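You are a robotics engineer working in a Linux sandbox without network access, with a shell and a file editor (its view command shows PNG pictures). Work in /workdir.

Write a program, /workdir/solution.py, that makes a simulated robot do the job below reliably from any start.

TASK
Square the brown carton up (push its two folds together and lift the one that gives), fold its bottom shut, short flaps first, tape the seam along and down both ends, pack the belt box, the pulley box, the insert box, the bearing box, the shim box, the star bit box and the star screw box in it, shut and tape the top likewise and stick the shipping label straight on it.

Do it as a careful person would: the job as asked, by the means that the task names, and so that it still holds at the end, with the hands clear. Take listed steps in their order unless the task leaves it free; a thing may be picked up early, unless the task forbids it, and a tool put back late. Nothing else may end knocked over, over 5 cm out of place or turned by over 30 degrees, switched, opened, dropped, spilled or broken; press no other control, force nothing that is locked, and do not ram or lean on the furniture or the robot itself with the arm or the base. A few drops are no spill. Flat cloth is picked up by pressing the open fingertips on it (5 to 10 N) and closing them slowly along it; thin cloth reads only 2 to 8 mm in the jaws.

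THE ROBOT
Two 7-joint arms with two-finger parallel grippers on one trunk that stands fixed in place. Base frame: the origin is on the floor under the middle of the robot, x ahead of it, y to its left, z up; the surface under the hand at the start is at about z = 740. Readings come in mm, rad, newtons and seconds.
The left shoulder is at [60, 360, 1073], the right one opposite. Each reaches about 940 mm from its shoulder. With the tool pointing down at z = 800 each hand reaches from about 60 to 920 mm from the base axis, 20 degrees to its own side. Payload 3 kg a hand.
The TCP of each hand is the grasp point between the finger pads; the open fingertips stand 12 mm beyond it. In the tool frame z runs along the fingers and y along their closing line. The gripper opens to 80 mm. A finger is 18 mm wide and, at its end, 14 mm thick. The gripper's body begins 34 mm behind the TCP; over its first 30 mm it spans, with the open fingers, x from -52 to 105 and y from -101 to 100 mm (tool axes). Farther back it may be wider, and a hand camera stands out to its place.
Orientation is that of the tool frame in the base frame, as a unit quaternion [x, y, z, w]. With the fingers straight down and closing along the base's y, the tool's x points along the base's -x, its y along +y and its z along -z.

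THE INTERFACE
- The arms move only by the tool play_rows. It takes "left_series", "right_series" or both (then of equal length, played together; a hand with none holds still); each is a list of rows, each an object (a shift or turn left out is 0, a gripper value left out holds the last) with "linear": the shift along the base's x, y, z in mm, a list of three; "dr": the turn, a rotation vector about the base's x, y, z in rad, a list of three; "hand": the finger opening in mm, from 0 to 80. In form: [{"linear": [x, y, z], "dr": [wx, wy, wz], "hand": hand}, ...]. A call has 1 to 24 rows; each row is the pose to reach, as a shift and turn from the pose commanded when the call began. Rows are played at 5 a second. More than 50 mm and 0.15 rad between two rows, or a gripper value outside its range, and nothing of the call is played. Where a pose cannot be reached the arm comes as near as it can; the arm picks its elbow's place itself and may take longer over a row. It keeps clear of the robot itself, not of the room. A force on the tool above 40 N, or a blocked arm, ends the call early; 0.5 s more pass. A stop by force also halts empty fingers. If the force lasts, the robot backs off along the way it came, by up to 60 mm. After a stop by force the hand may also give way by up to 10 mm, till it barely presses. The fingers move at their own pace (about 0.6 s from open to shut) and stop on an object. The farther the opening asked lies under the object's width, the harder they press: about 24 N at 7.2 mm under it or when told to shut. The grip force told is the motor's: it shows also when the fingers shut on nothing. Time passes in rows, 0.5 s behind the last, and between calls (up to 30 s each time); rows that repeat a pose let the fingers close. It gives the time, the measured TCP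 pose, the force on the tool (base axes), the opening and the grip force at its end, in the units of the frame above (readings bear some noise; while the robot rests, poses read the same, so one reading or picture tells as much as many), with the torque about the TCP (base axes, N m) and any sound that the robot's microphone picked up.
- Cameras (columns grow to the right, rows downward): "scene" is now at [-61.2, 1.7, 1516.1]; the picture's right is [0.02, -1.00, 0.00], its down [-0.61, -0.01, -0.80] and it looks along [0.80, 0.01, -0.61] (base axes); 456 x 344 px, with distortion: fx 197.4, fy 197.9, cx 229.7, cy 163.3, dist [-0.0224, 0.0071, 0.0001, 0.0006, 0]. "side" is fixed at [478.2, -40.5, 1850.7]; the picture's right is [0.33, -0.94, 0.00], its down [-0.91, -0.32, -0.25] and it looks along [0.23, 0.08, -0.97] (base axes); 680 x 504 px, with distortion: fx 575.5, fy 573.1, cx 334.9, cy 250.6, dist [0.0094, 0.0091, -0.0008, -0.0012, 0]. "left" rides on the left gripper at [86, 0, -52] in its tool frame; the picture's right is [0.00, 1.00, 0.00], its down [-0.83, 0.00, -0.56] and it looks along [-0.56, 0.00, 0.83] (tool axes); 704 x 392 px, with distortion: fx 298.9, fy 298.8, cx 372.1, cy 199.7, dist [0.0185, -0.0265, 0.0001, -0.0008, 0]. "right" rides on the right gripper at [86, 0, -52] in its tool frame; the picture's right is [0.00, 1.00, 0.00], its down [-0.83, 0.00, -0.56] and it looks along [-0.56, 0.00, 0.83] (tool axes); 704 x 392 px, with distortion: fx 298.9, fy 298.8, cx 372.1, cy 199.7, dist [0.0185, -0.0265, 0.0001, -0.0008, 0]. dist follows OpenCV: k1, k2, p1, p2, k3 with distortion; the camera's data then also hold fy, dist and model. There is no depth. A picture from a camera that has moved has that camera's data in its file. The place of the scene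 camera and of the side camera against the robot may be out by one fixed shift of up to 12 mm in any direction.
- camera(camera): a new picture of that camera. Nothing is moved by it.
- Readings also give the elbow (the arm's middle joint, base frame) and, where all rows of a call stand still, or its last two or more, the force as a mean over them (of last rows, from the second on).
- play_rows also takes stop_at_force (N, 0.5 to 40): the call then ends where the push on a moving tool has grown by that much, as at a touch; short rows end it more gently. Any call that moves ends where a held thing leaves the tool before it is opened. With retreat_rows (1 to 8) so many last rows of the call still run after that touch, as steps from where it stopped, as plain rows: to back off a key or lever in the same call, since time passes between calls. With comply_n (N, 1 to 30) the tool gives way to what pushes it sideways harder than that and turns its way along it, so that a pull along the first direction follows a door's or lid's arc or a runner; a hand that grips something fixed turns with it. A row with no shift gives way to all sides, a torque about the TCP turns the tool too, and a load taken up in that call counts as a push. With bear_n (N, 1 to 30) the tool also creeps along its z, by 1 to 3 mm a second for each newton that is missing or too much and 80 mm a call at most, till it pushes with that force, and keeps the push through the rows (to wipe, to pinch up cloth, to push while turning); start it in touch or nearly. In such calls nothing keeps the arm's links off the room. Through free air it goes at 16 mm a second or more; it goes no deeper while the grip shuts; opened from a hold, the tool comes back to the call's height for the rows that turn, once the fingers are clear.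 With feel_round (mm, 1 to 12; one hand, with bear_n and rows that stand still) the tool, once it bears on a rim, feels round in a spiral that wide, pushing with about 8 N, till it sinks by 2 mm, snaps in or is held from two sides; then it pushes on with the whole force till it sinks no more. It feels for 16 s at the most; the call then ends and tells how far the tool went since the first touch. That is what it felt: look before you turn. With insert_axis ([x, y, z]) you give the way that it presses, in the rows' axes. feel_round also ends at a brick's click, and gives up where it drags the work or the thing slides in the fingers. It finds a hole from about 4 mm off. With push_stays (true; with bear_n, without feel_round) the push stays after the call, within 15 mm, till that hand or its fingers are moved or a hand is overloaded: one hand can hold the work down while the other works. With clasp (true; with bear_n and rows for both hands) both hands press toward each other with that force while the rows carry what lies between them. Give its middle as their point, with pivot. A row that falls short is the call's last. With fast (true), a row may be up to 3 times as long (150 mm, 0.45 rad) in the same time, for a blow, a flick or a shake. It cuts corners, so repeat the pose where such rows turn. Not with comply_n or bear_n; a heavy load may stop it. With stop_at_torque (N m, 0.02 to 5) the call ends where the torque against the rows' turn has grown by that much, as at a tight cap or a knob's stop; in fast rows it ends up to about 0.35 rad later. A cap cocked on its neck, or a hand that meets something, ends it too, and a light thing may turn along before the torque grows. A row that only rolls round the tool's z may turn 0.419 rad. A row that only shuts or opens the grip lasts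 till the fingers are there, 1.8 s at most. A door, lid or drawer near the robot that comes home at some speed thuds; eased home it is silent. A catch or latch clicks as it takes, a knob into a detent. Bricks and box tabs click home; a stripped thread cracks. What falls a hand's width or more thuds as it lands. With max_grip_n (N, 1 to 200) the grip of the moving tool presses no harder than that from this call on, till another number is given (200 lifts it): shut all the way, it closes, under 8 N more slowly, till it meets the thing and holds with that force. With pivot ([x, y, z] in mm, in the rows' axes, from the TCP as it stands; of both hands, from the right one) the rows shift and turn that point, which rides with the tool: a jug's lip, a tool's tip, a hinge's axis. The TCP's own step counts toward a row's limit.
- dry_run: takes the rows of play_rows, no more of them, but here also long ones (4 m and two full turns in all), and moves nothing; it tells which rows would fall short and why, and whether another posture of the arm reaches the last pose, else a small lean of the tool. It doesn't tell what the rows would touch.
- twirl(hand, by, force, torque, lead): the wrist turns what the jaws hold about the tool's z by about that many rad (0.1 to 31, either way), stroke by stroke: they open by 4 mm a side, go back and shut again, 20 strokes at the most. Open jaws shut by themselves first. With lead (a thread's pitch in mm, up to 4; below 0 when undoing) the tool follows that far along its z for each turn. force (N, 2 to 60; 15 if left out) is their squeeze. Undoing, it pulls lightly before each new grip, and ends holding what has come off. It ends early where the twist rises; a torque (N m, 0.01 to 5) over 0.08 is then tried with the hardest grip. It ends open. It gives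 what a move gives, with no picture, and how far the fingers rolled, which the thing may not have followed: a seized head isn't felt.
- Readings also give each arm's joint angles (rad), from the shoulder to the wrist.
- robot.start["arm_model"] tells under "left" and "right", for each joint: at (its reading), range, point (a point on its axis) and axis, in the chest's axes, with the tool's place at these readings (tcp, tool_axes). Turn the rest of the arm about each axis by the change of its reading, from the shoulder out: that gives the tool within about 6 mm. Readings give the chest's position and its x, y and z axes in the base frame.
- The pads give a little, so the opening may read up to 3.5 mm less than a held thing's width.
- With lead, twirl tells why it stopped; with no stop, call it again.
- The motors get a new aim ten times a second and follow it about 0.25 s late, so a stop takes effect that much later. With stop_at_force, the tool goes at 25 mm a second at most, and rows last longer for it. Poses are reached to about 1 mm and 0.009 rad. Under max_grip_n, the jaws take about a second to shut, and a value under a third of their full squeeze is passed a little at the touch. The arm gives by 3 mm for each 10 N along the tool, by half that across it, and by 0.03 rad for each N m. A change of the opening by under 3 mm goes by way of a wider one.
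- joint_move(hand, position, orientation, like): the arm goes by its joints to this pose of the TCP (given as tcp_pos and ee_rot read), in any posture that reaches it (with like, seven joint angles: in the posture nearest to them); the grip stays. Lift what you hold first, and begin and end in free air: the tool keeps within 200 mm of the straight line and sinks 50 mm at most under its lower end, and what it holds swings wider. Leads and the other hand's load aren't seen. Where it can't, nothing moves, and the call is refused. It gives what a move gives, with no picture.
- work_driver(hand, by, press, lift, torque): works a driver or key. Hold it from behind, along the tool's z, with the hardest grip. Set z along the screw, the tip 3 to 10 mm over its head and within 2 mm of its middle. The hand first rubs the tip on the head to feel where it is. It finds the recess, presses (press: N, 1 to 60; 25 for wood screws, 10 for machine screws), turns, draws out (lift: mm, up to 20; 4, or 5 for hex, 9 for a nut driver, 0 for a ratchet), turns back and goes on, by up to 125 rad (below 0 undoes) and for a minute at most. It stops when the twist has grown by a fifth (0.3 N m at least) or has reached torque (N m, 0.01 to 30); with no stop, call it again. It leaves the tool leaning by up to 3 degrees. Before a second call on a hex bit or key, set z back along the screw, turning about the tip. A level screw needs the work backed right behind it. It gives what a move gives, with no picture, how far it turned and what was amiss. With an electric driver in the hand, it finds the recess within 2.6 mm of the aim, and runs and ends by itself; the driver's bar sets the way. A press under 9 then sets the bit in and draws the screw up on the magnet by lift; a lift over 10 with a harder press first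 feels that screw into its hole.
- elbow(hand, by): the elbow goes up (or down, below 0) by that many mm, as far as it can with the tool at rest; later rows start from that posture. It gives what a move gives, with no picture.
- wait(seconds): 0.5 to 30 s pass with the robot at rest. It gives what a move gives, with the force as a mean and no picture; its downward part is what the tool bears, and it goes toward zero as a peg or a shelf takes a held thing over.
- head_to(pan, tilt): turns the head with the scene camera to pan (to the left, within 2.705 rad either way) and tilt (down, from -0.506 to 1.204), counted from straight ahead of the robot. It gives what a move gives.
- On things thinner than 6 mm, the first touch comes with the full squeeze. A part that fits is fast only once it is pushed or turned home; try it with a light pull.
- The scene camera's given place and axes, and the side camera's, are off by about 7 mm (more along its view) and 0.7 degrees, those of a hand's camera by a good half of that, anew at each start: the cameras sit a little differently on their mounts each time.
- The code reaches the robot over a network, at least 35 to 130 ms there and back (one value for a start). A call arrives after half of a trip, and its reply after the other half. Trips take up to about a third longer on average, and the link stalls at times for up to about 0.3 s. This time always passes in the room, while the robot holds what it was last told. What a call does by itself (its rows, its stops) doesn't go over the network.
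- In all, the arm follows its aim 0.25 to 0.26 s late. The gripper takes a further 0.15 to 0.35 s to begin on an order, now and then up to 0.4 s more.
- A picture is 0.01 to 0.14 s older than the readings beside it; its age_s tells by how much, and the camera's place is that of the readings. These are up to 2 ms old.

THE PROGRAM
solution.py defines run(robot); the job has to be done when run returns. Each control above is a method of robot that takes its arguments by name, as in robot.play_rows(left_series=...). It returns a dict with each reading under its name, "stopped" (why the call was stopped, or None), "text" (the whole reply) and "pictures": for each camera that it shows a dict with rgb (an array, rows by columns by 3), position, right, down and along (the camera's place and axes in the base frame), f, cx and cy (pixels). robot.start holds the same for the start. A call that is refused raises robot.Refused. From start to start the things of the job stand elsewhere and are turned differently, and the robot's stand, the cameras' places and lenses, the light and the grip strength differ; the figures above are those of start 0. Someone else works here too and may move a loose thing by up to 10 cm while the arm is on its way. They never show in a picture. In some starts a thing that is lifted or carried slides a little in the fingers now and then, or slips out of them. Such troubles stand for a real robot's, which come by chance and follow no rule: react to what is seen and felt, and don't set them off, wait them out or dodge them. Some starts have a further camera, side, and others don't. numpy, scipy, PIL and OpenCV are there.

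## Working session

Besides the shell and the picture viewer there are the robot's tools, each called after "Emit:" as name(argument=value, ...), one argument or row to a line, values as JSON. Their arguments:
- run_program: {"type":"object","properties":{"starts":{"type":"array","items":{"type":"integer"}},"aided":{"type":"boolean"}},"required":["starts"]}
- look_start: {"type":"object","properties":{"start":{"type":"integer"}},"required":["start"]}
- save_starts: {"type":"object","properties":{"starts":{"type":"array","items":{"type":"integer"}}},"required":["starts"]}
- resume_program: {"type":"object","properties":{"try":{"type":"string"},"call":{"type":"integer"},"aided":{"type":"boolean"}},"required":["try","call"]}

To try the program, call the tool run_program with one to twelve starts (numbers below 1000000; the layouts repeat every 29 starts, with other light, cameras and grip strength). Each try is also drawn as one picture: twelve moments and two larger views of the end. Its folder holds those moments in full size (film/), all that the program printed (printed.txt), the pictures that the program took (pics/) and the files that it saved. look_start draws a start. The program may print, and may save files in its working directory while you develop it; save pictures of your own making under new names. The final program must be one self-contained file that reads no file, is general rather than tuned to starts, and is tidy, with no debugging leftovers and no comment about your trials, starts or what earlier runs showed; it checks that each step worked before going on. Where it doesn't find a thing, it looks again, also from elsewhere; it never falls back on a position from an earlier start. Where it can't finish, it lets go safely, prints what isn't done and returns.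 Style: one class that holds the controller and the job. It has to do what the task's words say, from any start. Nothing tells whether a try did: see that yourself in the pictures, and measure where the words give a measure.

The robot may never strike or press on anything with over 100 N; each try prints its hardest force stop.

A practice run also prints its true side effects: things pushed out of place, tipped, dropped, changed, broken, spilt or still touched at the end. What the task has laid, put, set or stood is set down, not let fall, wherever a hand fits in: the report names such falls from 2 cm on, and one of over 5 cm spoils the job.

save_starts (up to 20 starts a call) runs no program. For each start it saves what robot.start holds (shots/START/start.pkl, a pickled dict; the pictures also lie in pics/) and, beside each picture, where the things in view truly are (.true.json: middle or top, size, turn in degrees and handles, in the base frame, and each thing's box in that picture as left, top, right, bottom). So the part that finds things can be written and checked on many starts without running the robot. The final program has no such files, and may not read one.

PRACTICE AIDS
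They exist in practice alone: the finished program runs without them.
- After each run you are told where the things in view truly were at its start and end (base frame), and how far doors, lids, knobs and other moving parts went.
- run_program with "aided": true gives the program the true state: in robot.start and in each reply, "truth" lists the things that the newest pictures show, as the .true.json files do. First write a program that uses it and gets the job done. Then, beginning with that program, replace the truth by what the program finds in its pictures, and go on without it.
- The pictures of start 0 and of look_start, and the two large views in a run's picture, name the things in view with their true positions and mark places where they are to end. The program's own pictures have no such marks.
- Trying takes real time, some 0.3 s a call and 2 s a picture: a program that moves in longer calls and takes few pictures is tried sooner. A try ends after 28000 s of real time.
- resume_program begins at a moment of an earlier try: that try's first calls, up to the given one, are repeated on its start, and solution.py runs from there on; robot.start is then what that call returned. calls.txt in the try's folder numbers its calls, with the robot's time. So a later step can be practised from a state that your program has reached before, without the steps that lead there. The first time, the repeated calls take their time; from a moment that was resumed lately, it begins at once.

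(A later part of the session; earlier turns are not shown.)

View /workdir/tmp/m.png

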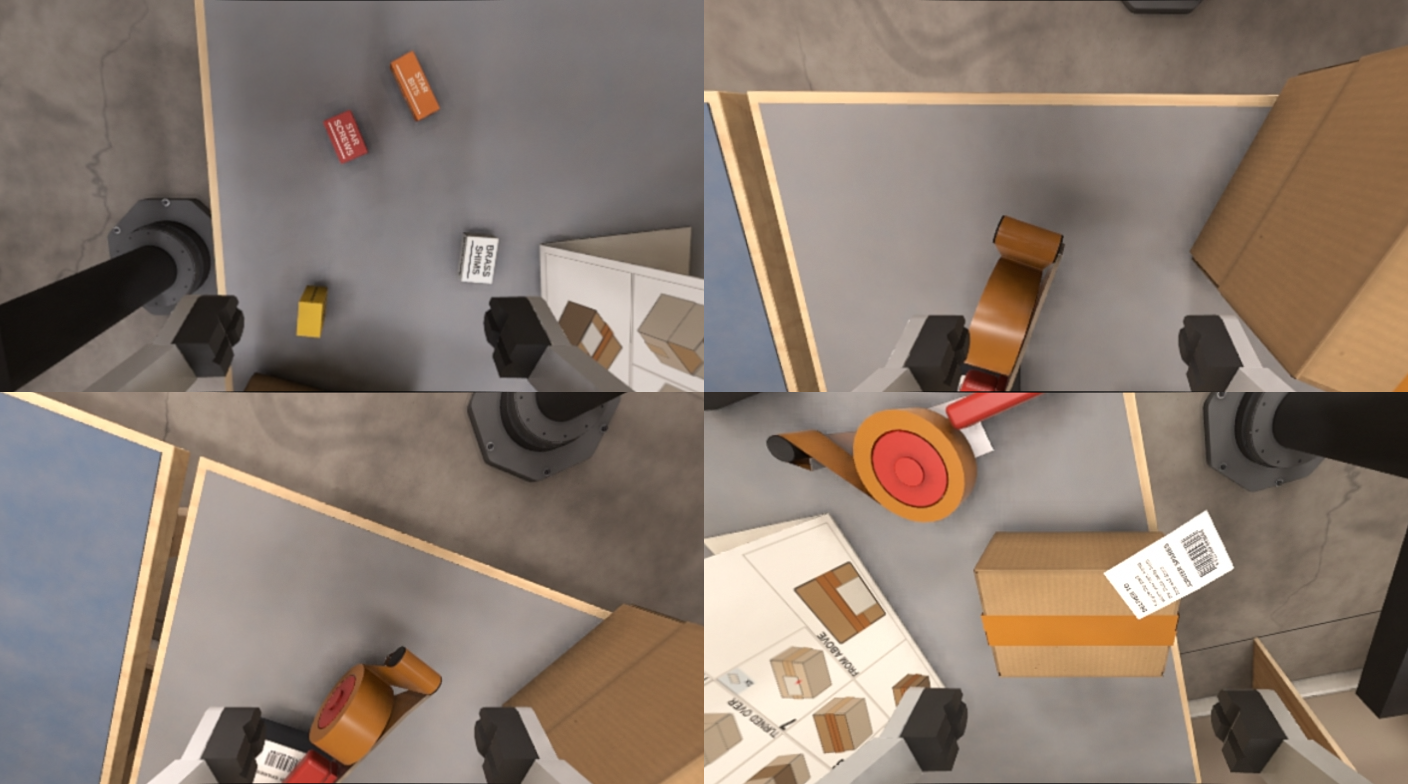

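```bash
cd /workdir; ls; ls dev; wc dev/main.py; sed -n 1,330p dev/main.py
```

```text
dev
pics
runs
shots
solution.py
start0
tmp
e1.py
e10.py
e11.py
e12.py
e13.py
e14.py
e15.py
e16.py
e17.py
e18.py
e19.py
e2.py
e20.py
e21.py
e22.py
e23.py
e24.py
e25.py
e26.py
e27.py
e28.py
e29.py
e3.py
e30.py
e31.py
e4.py
e5.py
e6.py
e7.py
e8.py
e9.py
job.py
kin.py
lg.py
lib.py
main.py
main_088.py
mk.py
mk.sh
off.py
tail.py
tb.py
vis.py
x1.py
x2.py
x3.py
x4.py
x5.py
 1170  7468 61785 dev/main.py
"""Erects a slotted carton, packs seven small boxes in it, tapes it shut and labels it.

Lengths are in mm, angles in degrees, forces in N, all in the base frame. A pose is (position, axes).
The carton's own axes are t (along its seam, away from the robot), s (across it, to the left) and up.
Its four flaps are listed near, far, left, right; a flap's angle is 0 upright and 90 folded shut.
"""
import cv2
import numpy as np
from scipy.spatial.transform import Rotation

X, Y, Z = np.eye(3)
HANDS = ("left", "right")
LEFT_SHOULDER = np.array([60.0, 360.0, 1073.0])
FINGERTIP, FINGER_HALF_WIDTH, WRIST, WRIST_REACH = 12.0, 9.0, 207.0, 785.0
TABLE, TRAVEL = 740.0, 1100.0

HALF_LONG, HALF_SHORT, HALF_WALL, FLAP, BOARD = 110.0, 80.0, 50.5, 80.0, 3.6
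HINGE_INVERTED, HINGE_UPRIGHT = 921.5, 844.0
FACE_INVERTED, FACE_UPRIGHT = 925.0, 845.0
SQUARING_SPOT = np.array([606.0, 85.0, -90.0])
LABEL_SIZE, LABEL_HEIGHT = (114.0, 76.0), 815.0

# name, colour, size, place across the carton, tilt of the hand, most depth of the grip under the box's top
BOXES = (("belt box", "black", (80, 44, 28), -32, 30, 0),
         ("pulley box", "green", (54, 54, 30), 44, 30, 0),
         ("insert box", "blue", (62, 42, 22), -36, 25, 4),
         ("bearing box", "yellow", (44, 44, 28), 42, 25, 6),
         ("shim box", "white", (58, 38, 20), -37, 25, 3),
         ("star bit box", "orange", (70, 28, 20), 38, 25, 3),
         ("star screw box", "red", (52, 34, 22), -37, 25, 5))

# Ranges of hue, saturation and brightness, with the grey of the table counted as white of brightness 1.
COLOURS = {"card": ((21, 43), (0.24, 0.90), (0.12, 9)),
           "tape": ((21, 40), (0.58, 1.10), (0.12, 9)),
           "red": ((-18, 14), (0.33, 1.10), (0.25, 9)),
           "handle": ((-18, 14), (0.33, 1.10), (-1, 9)),
           "orange": ((13, 30), (0.38, 1.10), (0.40, 9)),
           "yellow": ((39, 62), (0.45, 1.10), (0.40, 9)),
           "green": ((90, 175), (0.19, 1.10), (0.20, 9)),
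           "blue": ((195, 250), (0.27, 1.10), (0.30, 9)),
           "black": ((-99, 399), (-1, 0.25), (-1, 0.85)),
           "white": ((-99, 399), (-1, 0.16), (1.20, 9))}
COLOUR_BLEND = (8.0, 0.2, 0.3)


def sin(angle):
    return np.sin(np.radians(angle))


def cos(angle):
    return np.cos(np.radians(angle))


def wrap(angle, middle=0.0, period=360.0):
    return (angle - middle + period / 2) % period - period / 2 + middle


def rot(axis, angle):
    return Rotation.from_rotvec(np.radians(angle) * axis).as_matrix()


def frame(z, x):
    """Tool axes with the fingers along z and the camera's side as near to x as may be."""
    x = x - z * (x @ z)
    x = x / np.linalg.norm(x)
    return np.c_[x, np.cross(z, x), z]


def down(yaw, tilt=0.0):
    """Tool axes for a hand that points down and whose camera looks out along the yaw."""
    return rot(Z, yaw) @ frame(-Z, -X) @ rot(Y, tilt)


def shifted(pose, by):
    return pose[0] + by, pose[1]


def backed(pose, by):
    return pose[0] - by * pose[1][:, 2], pose[1]


def cuboid(origin, axes, xs, ys, zs):
    return origin + np.array([(x, y, z) for x in xs for y in ys for z in zs]) @ axes.T


def carton_shape(centre, axes, skew, upper=(0, 0, 0, 0), lower=0):
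    """Walls and flaps of a carton whose corners stand at the angle skew."""
    t, s, up = axes.T
    side, out = t * cos(skew) + s * sin(skew), s * cos(skew) - t * sin(skew)
    walls = ((-HALF_LONG * t, side, out), (HALF_LONG * t, side, -out),
             (HALF_SHORT * side, t, s), (-HALF_SHORT * side, t, -s))
    plates = []
    for index, (offset, along, normal) in enumerate(walls):
        half, hinge = (HALF_SHORT, HALF_WALL - BOARD) if index < 2 else (HALF_LONG, HALF_WALL)
        plates.append(cuboid(centre + offset, np.c_[along, normal, up], (-half, half), (0, BOARD), (-hinge, hinge)))
        for end, angle in ((up, upper[index]), (-up, lower)):
            flap = np.c_[along, normal * cos(angle) + end * sin(angle), end * cos(angle) - normal * sin(angle)]
            plates.append(cuboid(centre + offset + hinge * end, flap, (-half, half), (0, BOARD), (0, FLAP)))
    return np.array(plates)


def lying_frame(x, y, yaw, skew):
    """Centre and axes of a carton that lies on a long wall whose middle is at x, y."""
    t = rot(Z, yaw) @ X
    centre = np.array([x, y, TABLE + BOARD]) + HALF_SHORT * (t * cos(skew) + Z * sin(skew))
    return centre, np.c_[t, Z, np.cross(t, Z)]


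def lying_shape(values):
    return carton_shape(*lying_frame(*values), values[3])


def gun_shape(values):
    """The red parts of the tape gun: the handle, whose middle is at x, y, and the hub of the roll."""
    origin, axes = np.array([values[0], values[1], 0.0]), rot(Z, values[2])
    handle = cuboid(origin, axes, (-64.5, 64.5), (-11, 11), (754, 782))
    turns = np.arange(0, 360, 15)
    hub = np.c_[125 + 37 * cos(turns), 27 + 37 * sin(turns), np.full(len(turns), 794.0)]
    return np.array([np.tile(handle, (3, 1)), origin + hub @ axes.T])


def block_shape(values, length, width, heights):
    origin = np.array([values[0], values[1], 0.0])
    return cuboid(origin, rot(Z, values[2]), (-length / 2, length / 2), (-width / 2, width / 2), heights)[None]


def silhouette(outline, size):
    mask = np.zeros(size, np.uint8)
    for corners in np.round(np.clip(outline, -3000, 3000) * 16).astype(np.int32):
        cv2.fillConvexPoly(mask, cv2.convexHull(corners), 1, shift=4)
    return mask


def sample(image, points):
    points = points.astype(np.float32)
    return cv2.remap(image, points[..., 0], points[..., 1], cv2.INTER_LINEAR)


def colour_map(view, colour):
    """How surely each pixel has this colour, from 0 to 1; small print is filled in."""
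    low, high = np.array(COLOURS[colour], np.float32).T
    margin = np.minimum(view["hsv"] - low, high - view["hsv"]) / np.array(COLOUR_BLEND, np.float32)
    likeness = np.clip(0.5 + margin.min(axis=2), 0, 1)
    return cv2.GaussianBlur(cv2.morphologyEx(likeness, cv2.MORPH_CLOSE, np.ones((5, 5))), (0, 0), 0.8)


def edge_marks(view, likeness, outline, reach):
    """Points along a model's silhouette, and for each how far out the edge lies in the picture."""
    ends, shares = [], []
    for body, corners in enumerate(outline):
        hull = cv2.convexHull(corners.astype(np.float32), returnPoints=False).ravel()
        for a, b in zip(hull, np.roll(hull, -1)):
            count = int(min(np.linalg.norm(corners[a] - corners[b]) / 3, 300) + 0.5)
            ends += [(body * len(corners) + a, body * len(corners) + b)] * count
            shares += list((np.arange(count) + 0.5) / max(count, 1))
    if not ends:
        return None
    ends, shares = np.array(ends), np.array(shares)[:, None]
    first, last = outline.reshape(-1, 2)[ends.T]
    points = first + shares * (last - first)
    normals = (last - first)[:, ::-1] * (1, -1) / np.linalg.norm(last - first, axis=1, keepdims=True)
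    covered = silhouette(outline, likeness.shape).astype(np.float32)
    keep = (sample(covered, (points + 2 * normals)[None])[0] < 0.3) & (sample(view["free"], points[None])[0] > 0.99)
    if not keep.any():
        return None
    ends, shares, points, normals = ends[keep], shares[keep], points[keep], normals[keep]
    offsets = np.arange(-reach - 1.5, reach + 1.6, 0.5)
    profile = sample(likeness, points[:, None] + offsets[:, None] * normals[:, None])
    fall = profile[:, :-4] - profile[:, 4:]
    best = 1 + np.argmax(fall[:, 1:-1] - 0.3 * np.abs(offsets[3:-3]) / reach, axis=1)
    before, peak, after = (fall[np.arange(len(best)), best + k] for k in (-1, 0, 1))
    found = offsets[2 + best] + np.clip(0.25 * (after - before) / np.maximum(2 * peak - before - after, 1e-6), -0.5, 0.5)
    return ends, shares, normals, points + found[:, None] * normals, peak > 0.25


class Packer:
    """Drives the two arms through the job and checks each step with the hand cameras and the force readings."""

    def __init__(self, robot):
        self.robot = robot
        self.troubles = RuntimeError, robot.Refused
        self.reading = robot.start
        self.aim = {hand: self.pose(hand) for hand in HANDS}
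        self.mounts = np.zeros((2, 6))
        self.white = {}
        self.held, self.attempt = None, 0
        self.lying = None
        self.centre, self.yaw, self.t, self.s = np.zeros(3), 0.0, X, Y
        self.hinge, self.face = HINGE_INVERTED, FACE_INVERTED
        self.flaps = np.zeros(4)
        self.stacks = {1: TABLE + 4, -1: TABLE + 4}
        self.gun_seat, self.gun_load, self.gun_length = np.eye(3), np.zeros(3), 179.0
        self.roller, self.roller_shift = None, np.zeros(2)
        self.taping = self.parted = False

    # ----- motion -----

    def pose(self, hand):
        return np.array(self.reading[hand + "_tcp_pos"]), Rotation.from_quat(self.reading[hand + "_ee_rot"]).as_matrix()

    def gap(self, hand):
        return self.reading[hand + "_finger_gap"]

    def force(self, hand):
        return np.array(self.reading.get(hand + "_mean force", self.reading[hand + "_contact_force"]))

    def listen(self):
        """Tape rips as it comes off the roll and snaps as it parts."""
        for line in self.reading["text"].splitlines():
            for sound in line.replace(",", " ").split() if line.startswith("heard") else ():
                if sound in ("rip", "snap"):
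                    self.taping, self.parted = sound == "rip", self.parted or sound == "snap"

    def wait(self, seconds=0.5):
        self.reading = self.robot.wait(seconds=seconds)

    def move(self, step=40.0, turn=8.0, touch=None, **paths):
        """Leads the named hands through lists of (position, axes[, opening]); tells whether a touch ended it."""
        rows = {hand: [] for hand in paths}
        for goals in zip(*paths.values()):
            legs = []
            for hand, goal in zip(paths, goals):
                start = rows[hand][-1] if rows[hand] else self.aim[hand]
                legs.append((hand, start, goal[0] - start[0], Rotation.from_matrix(goal[1] @ start[1].T).as_rotvec(), goal[2:]))
            count = int(np.ceil(max(max(np.linalg.norm(leg[2]) / step, np.degrees(np.linalg.norm(leg[3])) / turn, 1) for leg in legs)))
            for hand, start, shift, swing, opening in legs:
                for share in np.arange(1, count + 1) / count:
                    rows[hand].append((start[0] + share * shift, Rotation.from_rotvec(share * swing).as_matrix() @ start[1], *opening))
        for first in range(0, max(map(len, rows.values())), 24):
            if self.play({hand: rows[hand][first:first + 24] for hand in rows}, touch):
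                return True
        return False

    def play(self, rows, touch):
        arguments = {"stop_at_force": touch} if touch else {}
        for hand, series in rows.items():
            position, axes = self.aim[hand]
            arguments[hand + "_series"] = [
                {"linear": (row[0] - position).tolist(), "dr": Rotation.from_matrix(row[1] @ axes.T).as_rotvec().tolist(),
                 **({"hand": float(row[2])} if len(row) > 2 else {})} for row in series]
        self.reading = self.robot.play_rows(**arguments)
        self.listen()
        stopped = self.reading["stopped"]
        short = [hand for hand in rows if np.linalg.norm(self.pose(hand)[0] - rows[hand][-1][0]) > 25]
        for hand in rows:
            self.aim[hand] = self.pose(hand) if stopped or hand in short else rows[hand][-1][:2]
        if stopped and "left the tool" in stopped:
            self.held = None
            raise RuntimeError(stopped)
        if stopped and not touch:
            raise RuntimeError(stopped)
        if short and not stopped:
            raise RuntimeError("the %s hand did not reach its pose" % short[0])
        return bool(stopped)

    def go(self, hand, *goals, **options):
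        return self.move(**{hand: goals}, **options)

    def reach(self, hand, goal, force=5.0):
        """Feels its way to a pose; tells whether it got there, or as good as there."""
        if self.go(hand, goal, touch=force):
            self.go(hand, backed(self.aim[hand], 2))
        return np.linalg.norm(self.aim[hand][0] - goal[0]) < 6

    def both(self, *pairs, **options):
        return self.move(left=[pair[0] for pair in pairs], right=[pair[1] for pair in pairs], **options)

    def fingers(self, opening, *hands):
        self.move(**{hand: [(*self.aim[hand], opening)] * 3 for hand in hands})

    def swing(self, hand, pose, like):
        self.reading = self.robot.joint_move(hand=hand, position=pose[0].tolist(), like=list(like),
                                             orientation=Rotation.from_matrix(pose[1]).as_quat().tolist())
        self.aim[hand] = self.pose(hand)
        self.require(not self.reading["stopped"], self.reading["stopped"])

    def press(self, hand, force):
        """Lowers a hand that touches, or nearly, till it bears down with this force."""
        for _ in range(7):
            self.go(hand, *[self.aim[hand]] * 3)
            missing = force - self.force(hand)[2]
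            if abs(missing) < 2:
                return
            self.go(hand, shifted(self.aim[hand], -Z * np.clip(0.45 * missing, -4, 5)))
        self.require(missing < force / 2, "the %s hand found nothing to press on" % hand)

    def rise(self, *hands, height=TRAVEL):
        self.move(**{hand: [shifted(self.aim[hand], Z * max(height - self.aim[hand][0][2], 0))] for hand in hands})

    def put_back(self):
        """Takes what is held back along its way, lowers it till it stands and lets go of it."""
        if not self.held:
            return
        hands, way = self.held
        if way:
            self.rise(*hands, height=980)
            self.go(*hands, *way)
        self.move(**{hand: [shifted(self.aim[hand], -Z * (25 if way else 150))] for hand in hands}, step=4, touch=4)
        self.fingers(min(self.gap(hands[0]) + 25, 80), *hands)
        self.held = None
        if way:
            self.rise(*hands)

    @staticmethod
    def require(condition, complaint):
        if not condition:
            raise RuntimeError(complaint)

    # ----- vision -----

    def look(self, hand):
        """A hand camera's picture, undistorted and white-balanced on the table, with the fingers masked."""
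        self.wait()
        picture = self.robot.camera(camera=hand)["pictures"][hand]
        return self.develop(picture, hand, self.pose(hand), self.gap(hand))

    def develop(self, picture, hand, pose, gap):
        lens = np.array([[picture["f"], 0, picture["cx"]], [0, picture.get("fy", picture["f"]), picture["cy"]], [0, 0, 1]])
        bend = np.array(picture.get("dist", np.zeros(5)), float)
        rgb = cv2.undistort(picture["rgb"].astype(np.float32), lens, bend)
        view = {"hand": HANDS.index(hand), "origin": np.array(picture["position"]), "lens": lens,
                "axes": np.c_[picture["right"], picture["down"], picture["along"]]}
        fingers = [np.r_[cuboid(*pose, (-11, 11), side * (gap / 2 + np.array([-2, 17])), (-10, 13)),
                         cuboid(*pose, (-13, 13), side * (gap / 2 + np.array([-2, 32])), (-40, -22))] for side in (1, -1)]
        hidden = silhouette(self.project(view, np.array(fingers)), rgb.shape[:2]) | (rgb.max(axis=2) < 1)
        view["free"] = cv2.erode(1 - hidden.astype(np.float32), np.ones((9, 9)), borderValue=0)
        spots = self.project(view, np.mgrid[570:930:10, -500:560:10, TABLE:TABLE + 1].reshape(3, 1, -1).transpose(1, 2, 0))
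        seen = sample(rgb, spots)[0][sample(view["free"], spots)[0] > 0.99] + 1
        chroma = np.log(seen / seen[:, 1:2])
        white = self.white.get(hand, np.full(3, 128.0))
```

```bash
cd /workdir; sed -n 330,750p dev/main.py
```

```text
        white = self.white.get(hand, np.full(3, 128.0))
        grey = np.abs(chroma - np.log(white / white[1])).max(axis=1) < (0.06 if hand in self.white else 0.2)
        if grey.sum() > 20:
            self.white[hand] = np.median(seen[grey], axis=0)
        view["rgb"] = cv2.GaussianBlur(rgb, (0, 0), 0.6) / self.white.get(hand, white).astype(np.float32)
        view["hsv"] = cv2.cvtColor(view["rgb"], cv2.COLOR_RGB2HSV)
        view["hsv"][..., 0] = wrap(view["hsv"][..., 0], 120)
        return view

    def camera_pose(self, view, mounts=None):
        mount = (self.mounts if mounts is None else mounts)[view["hand"]]
        return view["origin"] + view["axes"] @ mount[:3], view["axes"] @ Rotation.from_rotvec(np.radians(mount[3:])).as_matrix()

    def project(self, view, points, mounts=None):
        origin, axes = self.camera_pose(view, mounts)
        local = (points - origin) @ axes
        return local[..., :2] / np.maximum(local[..., 2:], 10) * np.diag(view["lens"])[:2] + view["lens"][:2, 2]

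    def on_level(self, view, pixels, height):
        origin, axes = self.camera_pose(view)
        rays = np.c_[pixels, np.ones(len(pixels))] @ np.linalg.inv(view["lens"]).T @ axes.T
        return origin + rays * (height - origin[2]) / np.minimum(rays[:, 2:], -0.05)

    def search(self, views, maps, shape, starts, steps):
        """Shifts a model's values, in ever smaller steps, till its silhouettes cover most of its colour."""
        gains = [((likeness - 0.5) * view["free"])[::2, ::2] for view, likeness in zip(views, maps)]

        def score(trial):
            bodies = shape(trial)
            return sum(cv2.sumElems(gain * silhouette(self.project(view, bodies) / 2, gain.shape))[0]
                       for view, gain in zip(views, gains))

        def climb(values):
            best = score(values)
            for scale in (1, 0.5, 0.25, 0.125):
                changes = [sign * scale * change for change in np.diag(steps) if change.any() for sign in (1, -1)]
                for _ in range(8):
                    start = best
                    for change in changes:
                        result = score(values + change)
                        if result > best + 1:
                            values, best = values + change, result
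                    if best == start:
                        break
            return values

        return max(map(climb, np.array(starts, float)), key=score)

    def fit(self, views, maps, shape, values, spread, calibrate=False):
        """Fits a model's silhouettes to the edges of its colour; gives its values and the share of edge that matches.

        With calibrate, the seats of the cameras on the hands are fitted along with it."""
        count = len(values)
        guess = np.r_[values, self.mounts.ravel()]
        spread = np.r_[spread, np.tile([3, 3, 5, 0.4, 0.4, 0.4], 2) * calibrate]
        basis = np.diag(spread)[spread > 0]
        state = np.zeros(len(basis))

        def outlines(trial):
            full = guess + trial @ basis
            bodies = shape(full[:count])
            return [self.project(view, bodies, full[count:].reshape(2, 6)) for view in views]

        def misses(trial):
            parts = []
            for outline, mark in zip(outlines(trial), marks):
                if mark:
                    ends, shares, normals, targets, _ = mark
                    first, last = outline.reshape(-1, 2)[ends.T]
                    parts.append(np.sum((first + shares * (last - first) - targets) * normals, axis=1))
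            return np.concatenate(parts)

        for reach in (10, 6, 4, 3, 3):
            marks = [edge_marks(*each, reach) for each in zip(views, maps, outlines(state))]
            if not any(marks):
                return np.array(values, float), 0.0
            clear = np.concatenate([mark[4] for mark in marks if mark])
            miss = misses(state)
            slopes = np.array([(misses(state + nudge) - miss) / 0.01 for nudge in 0.01 * np.eye(len(state))]).T
            change = np.zeros(len(state))
            for _ in range(5):
                weighted = slopes.T * clear / (1 + ((miss + slopes @ change) / (0.25 * reach)) ** 2) / 4
                change = -np.linalg.solve(weighted @ slopes + np.eye(len(state)), weighted @ miss + state)
            state += change
        full = guess + state @ basis
        self.mounts = full[count:].reshape(2, 6)
        return full[:count], np.sum(clear & (np.abs(misses(state)) < 2)) / max(len(clear), 25)

    def spot(self, view, colour, shape, height, size, turns):
        """x, y and yaw of the best match to a model among the patches of its colour that measure about size, or None."""
        likeness = colour_map(view, colour)
        mask = cv2.morphologyEx((likeness * view["free"] > 0.5).astype(np.uint8), cv2.MORPH_OPEN, np.ones((3, 3)))
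        best, needed = None, 0.6
        for contour in cv2.findContours(mask, cv2.RETR_EXTERNAL, cv2.CHAIN_APPROX_SIMPLE)[0]:
            (x, y), sides, yaw = cv2.minAreaRect(self.on_level(view, contour[:, 0], height)[:, :2].astype(np.float32))
            spare = np.sort(sides) - np.sort(size)
            if 530 < x < 1000 and abs(y) < 650 and np.all(spare > -0.4 * np.sort(size)) and np.all(spare < 50):
                starts = [(x, y, yaw + turn + 90 * (sides[0] < sides[1])) for turn in turns]
                values = self.search([view], [likeness], shape, starts, (8, 8, 16))
                values, match = self.fit([view], [likeness], shape, values, (10, 10, 10))
                if match > needed:
                    best, needed = values, match
        self.score = needed
        return best

    def seek(self, hand, stands, what, find):
        """Looks from one stand after the other till find makes the thing out."""
        for stand in stands:
            self.go(hand, stand)
            found = find(self.look(hand))
            if found is not None:
                return found
        raise RuntimeError("the %s was not found" % what)

    def home_in(self, hand, stands, what, find, grip):
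        """Finds a thing, then looks at it from just over its grip till it lies where it was last seen."""
        place = self.seek(hand, stands, what, find)
        for _ in range(4):
            self.go(hand, (*shifted(grip(place), 130 * Z), 80))
            before, place = place, self.seek(hand, [shifted(grip(place), height * Z) for height in (60, 130)] + stands, what, find)
            if np.linalg.norm(place[:2] - before[:2]) < 12 and abs(wrap(place[2] - before[2], 0, 90)) < 10:
                return place
            self.rise(hand, height=900)
        raise RuntimeError("the %s does not lie still" % what)

    def match_lying(self, views, calibrate=False):
        maps = [colour_map(view, "card") for view in views]
        if self.lying is None:
            grid = np.mgrid[400:1000:5, -500:600:5, TABLE + 10:TABLE + 11][..., 0].transpose(1, 2, 0)
            votes = sum(sample((likeness - 0.5) * view["free"], self.project(view, grid)) for view, likeness in zip(views, maps))
            mask = cv2.morphologyEx((votes > 0).astype(np.uint8), cv2.MORPH_OPEN, np.ones((13, 13)))
            contours = cv2.findContours(mask, cv2.RETR_EXTERNAL, cv2.CHAIN_APPROX_NONE)[0]
            self.require(contours, "the flat carton was not found")
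            outline = max(contours, key=cv2.contourArea)[:, 0]
            (x, y), sides, yaw = cv2.minAreaRect(grid[outline[:, 1], outline[:, 0], :2].astype(np.float32))
            yaw = wrap(yaw if sides[0] > sides[1] else yaw + 90, -90, 180)
            self.lying = np.array([x - HALF_SHORT * cos(yaw), y - HALF_SHORT * sin(yaw), yaw, 2])
        values = self.search(views, maps, lying_shape, [self.lying], (24, 24, 8, 0 if calibrate else 8))
        self.lying, match = self.fit(views, maps, lying_shape, values, (10, 10, 5, 0.3 if calibrate else 5), calibrate)
        return match

    def standing_shape(self, values):
        centre = np.array([values[0], values[1], self.hinge - HALF_WALL + values[8]])
        return carton_shape(centre, rot(Z, values[2]), values[3], values[4:8], 0 if self.hinge == HINGE_INVERTED else 90)

    def match_standing(self, views):
        maps = [colour_map(view, "card") for view in views]
        values = np.r_[self.centre[:2], self.yaw, 90, self.flaps, 0]
        values = self.search(views, maps, self.standing_shape, [values], (24, 24, 8, 0, 0, 0, 0, 0, 0))
        values = self.search(views, maps, self.standing_shape, [values], (8, 8, 4, 4, 32, 32, 32, 32, 0))
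        values, match = self.fit(views, maps, self.standing_shape, values, (10, 10, 5, 3, 10, 10, 10, 10, 2))
        if match > 0.45:
            self.set_carton(*values[:3])
            self.flaps = values[4:8]
        return match

    def find_gun(self, view):
        place = self.spot(view, "red", gun_shape, 780, (130, 24), (0, 180))
        return place if place is not None and abs(wrap(place[2])) < 75 else None

    def find_label(self, view, height):
        return self.spot(view, "white", lambda values: block_shape(values, *LABEL_SIZE, (height,)), height, LABEL_SIZE, (0,))

    def find_box(self, view, colour, size):
        top = TABLE + size[2]
        if colour == "black":
            _, x, y, yaw = self.sharpest_outline(view, size, np.array([750, 300, top]), 300, 2, range(0, 180, 5))
            score, *place = self.sharpest_outline(view, size, np.array([x, y, top]), size[0] // 2 + 8, 0.5, yaw + np.arange(-5, 6))
            return np.array(place) if score > 0.7 else None
        heights = (top,) if colour == "white" else (TABLE, top)
        return self.spot(view, colour, lambda values: block_shape(values, *size[:2], heights), np.mean(heights), size[:2], (0, 45, 90))

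    def sharpest_outline(self, view, size, middle, span, pitch, yaws):
        """Score, x, y and yaw of the best dark, printed rectangle near middle: only its edges tell it from a shadow."""
        layers = np.dstack([np.log(view["hsv"][..., 2] + 0.1), colour_map(view, "black"), view["free"]])
        grid = np.mgrid[-span:span + pitch:pitch, -span:span + pitch:pitch, 0:1][..., 0].transpose(1, 2, 0)
        length, width, stroke = (int(side / pitch) for side in (*size[:2], 7))
        best = (0, 0, 0, 0)
        for yaw in yaws:
            points = middle + grid @ rot(Z, yaw).T
            printed, dark, free = cv2.split(sample(layers, self.project(view, points)))
            plain = cv2.morphologyEx(printed, cv2.MORPH_OPEN, np.ones((stroke | 1, stroke | 1)))
            outline = 0
            for axis, across, window in ((0, length, (width, 1)), (1, width, (1, length))):
                step = np.abs(np.roll(plain, 1, axis) - np.roll(plain, -1, axis)) * (free > 0.99) / pitch
                edge = np.sqrt(np.abs(cv2.blur(step / (step + 0.05), window)))
                outline = outline + np.roll(edge, across // 2, axis) + np.roll(edge, -(across // 2), axis)
            darkness, lettering = (cv2.blur(layer * free, (width, length)) for layer in (dark, printed > plain + 0.25))
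            score = (outline / 4) ** 2 * np.minimum(darkness / 0.65, 1) * np.minimum(lettering / 0.12, 1) * (points[..., 0] > 540)
            peak = np.unravel_index(np.argmax(score), score.shape)
            best = max(best, (score[peak], *points[peak][:2], yaw))
        self.score = best[0]
        return best

    # ----- squaring the carton up -----

    def calibrate(self):
        """Finds the flat carton and, from how it looks from several sides, how the cameras sit on the hands."""
        self.rise(*HANDS, height=1040)
        views = []
        for left, right in (((540, 130, 0), (620, -330, 45)), ((700, 230, -90), (700, -170, 90)),
                            ((740, 170, -170), (640, -250, 90)), ((620, 350, -90), (540, -40, 0)),
                            ((620, 350, -90), (740, -90, 170))):
            self.both([(np.array([x, y, 1020.0]), down(yaw), 80) for x, y, yaw in (left, right)])
            views += [self.look(hand) for hand, stand in zip(HANDS, (left, right)) if abs(stand[1]) < 240]
        self.both([(np.array([640.0, 250 * side, 1020]), down(-90 * side)) for side in (1, -1)])
        self.lying, self.mounts = None, np.zeros((2, 6))
        self.require(self.match_lying(views, calibrate=True) > 0.55, "the flat carton was not made out")

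    def watch_lying(self):
        for back in (0, 60):
            centre = lying_frame(*self.lying)[0]
            self.both([(np.array([centre[0] - back, centre[1] + (170 + back) * side, 1000 + back]), down(-90 * side), 80)
                       for side in (1, -1)])
            if self.match_lying([self.look(hand) for hand in HANDS]) > 0.5:
                return
        self.lying = None
        raise RuntimeError("the lying carton was not made out")

    def drag(self):
        """Slides the flat carton under two fingertips to where its flaps overhang the table's edge."""
        def tips(x, y, yaw, left_height, right_height):
            t = rot(Z, yaw) @ X
            return ((np.array([x, y, left_height]) - 70 * t, down(yaw), 0),
                    (np.array([x, y, right_height]) + 230 * t, down(yaw + 180), 0))

        for _ in range(4):
            self.watch_lying()
            start = self.lying[:3]
            if np.all(np.abs(start - SQUARING_SPOT) < (8, 12, 3)):
                return
            self.both(tips(*start, 850, 850), tips(*start, 775, 775))
            for hand in HANDS:
                self.require(self.go(hand, shifted(self.aim[hand], -25 * Z), step=3, touch=5), "no carton under the finger")
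            heights = [self.aim[hand][0][2] - 2.5 for hand in HANDS]
            self.both(*[tips(*start + share * (SQUARING_SPOT - start), *heights) for share in np.linspace(0, 1, 6)], step=15)
            self.rise(*HANDS, height=850)
            self.lying[:3] = SQUARING_SPOT
        raise RuntimeError("the flat carton does not slide to the table's edge")

    def lift_fold(self):
        """Pushes the two folds together and lifts the right one till the carton stays ajar."""
        x, y, yaw, skew = *self.lying[:3], max(self.lying[3] - 2.5, 2)
        base, t = np.array([x, y, TABLE]), rot(Z, yaw) @ X
        grips = down(yaw, -6), down(yaw + 180, -10)

        def folds(squeeze, angle):
            corners = (base - (HALF_LONG - squeeze) * t + 3 * Z,
                       base + (HALF_LONG + 160 * cos(angle) - squeeze) * t + (1.5 + 160 * sin(angle)) * Z)
            return [(corner - axes @ (-FINGER_HALF_WIDTH, 0, FINGERTIP), axes, 40) for corner, axes in zip(corners, grips)]

        wide = folds(-9, skew)
        self.both(*[[(*shifted(pose, height * Z), 40) for pose in wide] for height in (100, 30)])
        self.require(not self.both([shifted(pose, 4 * Z) for pose in wide], step=8, touch=6), "the fingers met something")
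        self.both(wide, step=1)
        squeeze = 8.0
        for _ in range(4):
            self.both(*[folds(squeeze, skew)] * 3, step=2)
            push = (self.force("right") - self.force("left")) @ t / 2
            squeeze += np.clip((27 - push) / 2.2, -6, 6)
        self.require(push > 18, "the folds were not between the fingers")
        self.both(*[folds(squeeze * share, angle) for angle, share in
                    ((5, 1), (10, 1), (15, 1), (20, 0.9), (30, 0.7), (40, 0.55), (50, 0.45), (55, 0.4)) if angle > skew], step=3)
        self.wait(2)
        self.both(*[folds(squeeze * share, angle) for angle, share in ((45, 0.3), (35, 0.1), (30, -0.5), (28, -1.3))], step=3)
        self.rise(*HANDS, height=900)
        self.lying[3] = 16

    def open_carton(self):
        if self.lying is None:
            self.calibrate()
        self.drag()
        if self.lying[3] < 11:
            self.lift_fold()
            self.watch_lying()
        self.require(self.lying[3] >= 11, "the fold did not rise")

    @staticmethod
    def pinch(centre, axes, skew, bend=0.0):
        """Poses in which the hands hold the two short bottom flaps, bent out by bend."""
        t, s, up = axes.T
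        side, out = t * cos(skew) + s * sin(skew), s * cos(skew) - t * sin(skew)
        poses = []
        for sign in (1, -1):
            inward = -up * cos(bend) - sign * out * sin(bend)
            position = centre + sign * (45 * side - HALF_LONG * t + BOARD / 2 * out) + (HALF_WALL - 3.5) * up - 62 * inward
            poses.append((position, frame(inward * cos(15) + sign * side * sin(15), side)))
        return poses

    def stand_carton(self):
        """Takes the carton by its short flaps, bends its corners past square so that it stays so, and stands it bottom up."""
        if self.attempt:
            self.open_carton()
        centre, axes = lying_frame(*self.lying)
        grip = self.pinch(centre, axes, self.lying[3])
        self.both([(np.array([450.0, 300 * side, 980]), self.aim[hand][1], 18) for hand, side in zip(HANDS, (1, -1))])
        self.swing("left", shifted(backed(grip[0], 50), (-10, 60, 80)), (1.16, 0.79, -0.19, 2.53, -2.37, 1.67, -1.08))
        self.swing("right", shifted(backed(grip[1], 50), (-10, -60, 80)), (0.96, 0.75, -0.05, 2.5, -2.48, 1.56, 1.38))
        self.both([backed(pose, 50) for pose in grip])
        self.require(not self.both(grip, touch=5), "the fingers did not pass over the flaps")
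        self.fingers(0, *HANDS)
        self.require(all(1.5 < self.gap(hand) < 6 for hand in HANDS), "the flaps are not in the fingers")
        self.held = HANDS, []

        def carry(*stages):
            self.both(*[self.pinch(np.array(place, float), rot(Z, yaw) @ rot(Y, pitch) @ np.c_[-Y, Z, -X], skew, bend)
                        for place, pitch, yaw, skew, bend in stages], step=25, turn=4)
            self.require(all(self.gap(hand) > 1.5 for hand in HANDS), "the carton slipped out of the fingers")

        carry(*[((606, 20, height), 0, 0, skew, bend) for skew, height, bend in
                ((25, 790, 0), (40, 820, 5), (60, 845, 10), (90, 850, 10), (110, 850, 5), (137, 850, 0)) if skew > self.lying[3]])
        self.wait(20)
        carry(((606, 20, 850), 0, 0, 110, 5), *[((606 + 0.6 * pitch, 20, 860 + 0.5 * pitch), pitch, 0, 90, 2) for pitch in range(0, 91, 15)])
        carry(((645, 10, 900), 90, 30, 90, 2), ((653, -21, 890), 90, 66, 90, 2), ((653, -21, 880), 90, 66, 90, 2))
        self.both([shifted(self.aim[hand], -20 * Z) for hand in HANDS], touch=3)
        self.fingers(30, *HANDS)
        self.held = None
        self.both([shifted(self.aim[hand], (-10, 0, 60)) for hand in HANDS], step=15)
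        self.both(*[((np.array([600.0, 220, 1080]), down(-114)), (np.array([680.0, -200, 1080]), down(yaw))) for yaw in (170, 66)])
        self.set_carton(653, -21, -24)
        self.watch()

    # ----- flaps -----

    def set_carton(self, x, y, yaw):
        self.centre, self.yaw = np.array([x, y, 0.0]), yaw
        self.t, self.s, _ = rot(Z, yaw).T

    def at(self, along, across, height):
        return self.centre + along * self.t + across * self.s + height * Z

    def watch(self):
        """Measures the standing carton and its flaps from both sides."""
        for along, across in ((0, 155), (-60, 220)):
            self.both([(self.at(along, across * side, self.hinge + 225), down(self.yaw - 90 * side), 80) for side in (1, -1)])
            views = [self.look(hand) for hand in HANDS]
            if self.match_standing(views) > 0.45:
                return views
        raise RuntimeError("the standing carton was not made out")

    def on_flap(self, flap, angle, radius, dip, inside=False):
        """The pose of shut fingers that hold a flap at this angle from its outer face, or from its inner one."""
        inward = (self.t, -self.t, -self.s, self.s)[flap]
        half, height = (HALF_LONG, self.hinge - 3.5) if flap < 2 else (HALF_SHORT, self.hinge)
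        hinge = self.at(0, 0, height) - half * inward
        push, angle = (-inward, -angle) if inside else (inward, angle)
        along, back = push * sin(angle) + Z * cos(angle), Z * sin(angle) - push * cos(angle)
        finger, flank = push * cos(dip) - Z * sin(dip), push * sin(dip) + Z * cos(dip)
        board = 0 if inside else BOARD
        if not inside and dip > 90 + angle:
            tip = hinge + FLAP * along + board * back - FINGER_HALF_WIDTH * flank + (FLAP - radius) * finger
        else:
            tip = hinge + radius * along + board * back + FINGER_HALF_WIDTH * flank * np.clip((angle - dip) / 20, -1, 1)
        return tip - FINGERTIP * finger, frame(finger, -inward), 0

    def over_ends(self):
        """Where the hands pass between the carton's sides and its ends."""
        return ((self.at(-110, 120, self.hinge + 160), down(self.yaw - 45), 0),
                (self.at(90, -120, self.hinge + 160), down(self.yaw + 135), 0))

    def spread_long_flaps(self, limit, seconds):
        def flaps(*angles):
            return [self.on_flap(flap, angle, 62, 90, inside=True) for flap, angle in zip((2, 3), angles)]

        start = np.maximum(self.flaps[2:], 0) + 8
        left, right = flaps(*start)
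        self.both(((*shifted(left, 80 * Z + 40 * self.s), 0), (*shifted(right, 80 * Z - 40 * self.s), 0)),
                  (shifted(left, 40 * Z), shifted(right, 40 * Z)))
        self.require(not self.both((left, right), touch=4), "the fingers did not get inside the long flaps")
        self.both(*[flaps(*angles) for angles in np.linspace(start, (-limit, -limit), 8)], step=8)
        self.wait(seconds)
        self.both(*[flaps(back - limit, back - limit) for back in (20, 40, 50)], step=15)
        self.rise(*HANDS, height=self.hinge + 150)
        self.flaps[2:] = -0.5 * limit

    def spread_short_flaps(self):
        def flaps(near, far):
            return (self.on_flap(0, near, 62, np.interp(near, (-40, 8), (90, 96)), inside=True),
                    self.on_flap(1, far, 62, np.interp(far, (-40, 12), (76, 92)), inside=True))

        start = flaps(*np.maximum(self.flaps[:2], 0) + 12)
        self.both(self.over_ends(), [shifted(pose, 50 * Z) for pose in start])
        self.require(not self.both(start, touch=4), "the fingers did not get inside the short flaps")
        self.both(*[flaps(-near, -far) for near, far in
                    ((0, 0), (15, 14), (30, 24), (45, 30), (60, 34), (75, 37), (90, 39), (100, 40))], step=8)
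        self.wait(10)
        self.both(flaps(-80, -25), flaps(-60, -10), flaps(-45, 0), step=15)
        self.both([shifted(self.aim[hand], 80 * Z) for hand in HANDS], self.over_ends())
        self.flaps[:2] = -59, -19

    def fold_short_flaps(self):
        def flaps(near, far):
            return (self.on_flap(0, near, 58, np.interp(near, (-75, -20, 20, 100), (62, 72, 82, 70))),
                    self.on_flap(1, far, 58, np.interp(far, (-30, 0, 100), (104, 96, 70))))

        start = np.minimum(self.flaps[:2], 0) - (16, 11)
        near, far = flaps(*start)
        self.both(self.over_ends(), (backed(near, 90), shifted(far, 60 * Z)), (near, far))
        self.both(*[flaps(*angles) for angles in np.linspace(start, (100, 100), 12)], step=8)
        self.wait(10)
        self.both(*[flaps(angle, angle) for angle in (80, 60, 40, 30)], step=15)
        self.both([shifted(self.aim[hand], 70 * Z) for hand in HANDS], self.over_ends())
        self.flaps[:2] = 55

    def fold_long_flaps(self):
        """The right hand keeps the short flaps down till the left flap lies on them; then both are creased."""
        def flap(index, angle):
            return self.on_flap(index, angle, np.interp(angle, (0, 60, 95), (58, 46, 41)),
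                                np.interp(angle, (-40, 0, 20, 40, 75), (66, 72, 70, 64, 58)))

        def fold(hand, index, end):
            start = min(self.flaps[index], 0) - 20
            self.go(hand, (*backed(flap(index, start), 105), 0), flap(index, start))
            self.go(hand, *[flap(index, angle) for angle in np.linspace(start, end, 9)], step=8)

        def keeper(height):
            return self.at(0, -50, self.hinge + height), down(self.yaw + 90), 80

        self.both(((self.at(0, 260, self.hinge + 150), down(self.yaw - 90), 0), keeper(130)))
        self.go("right", keeper(70))
        self.go("right", keeper(6), step=8)
```

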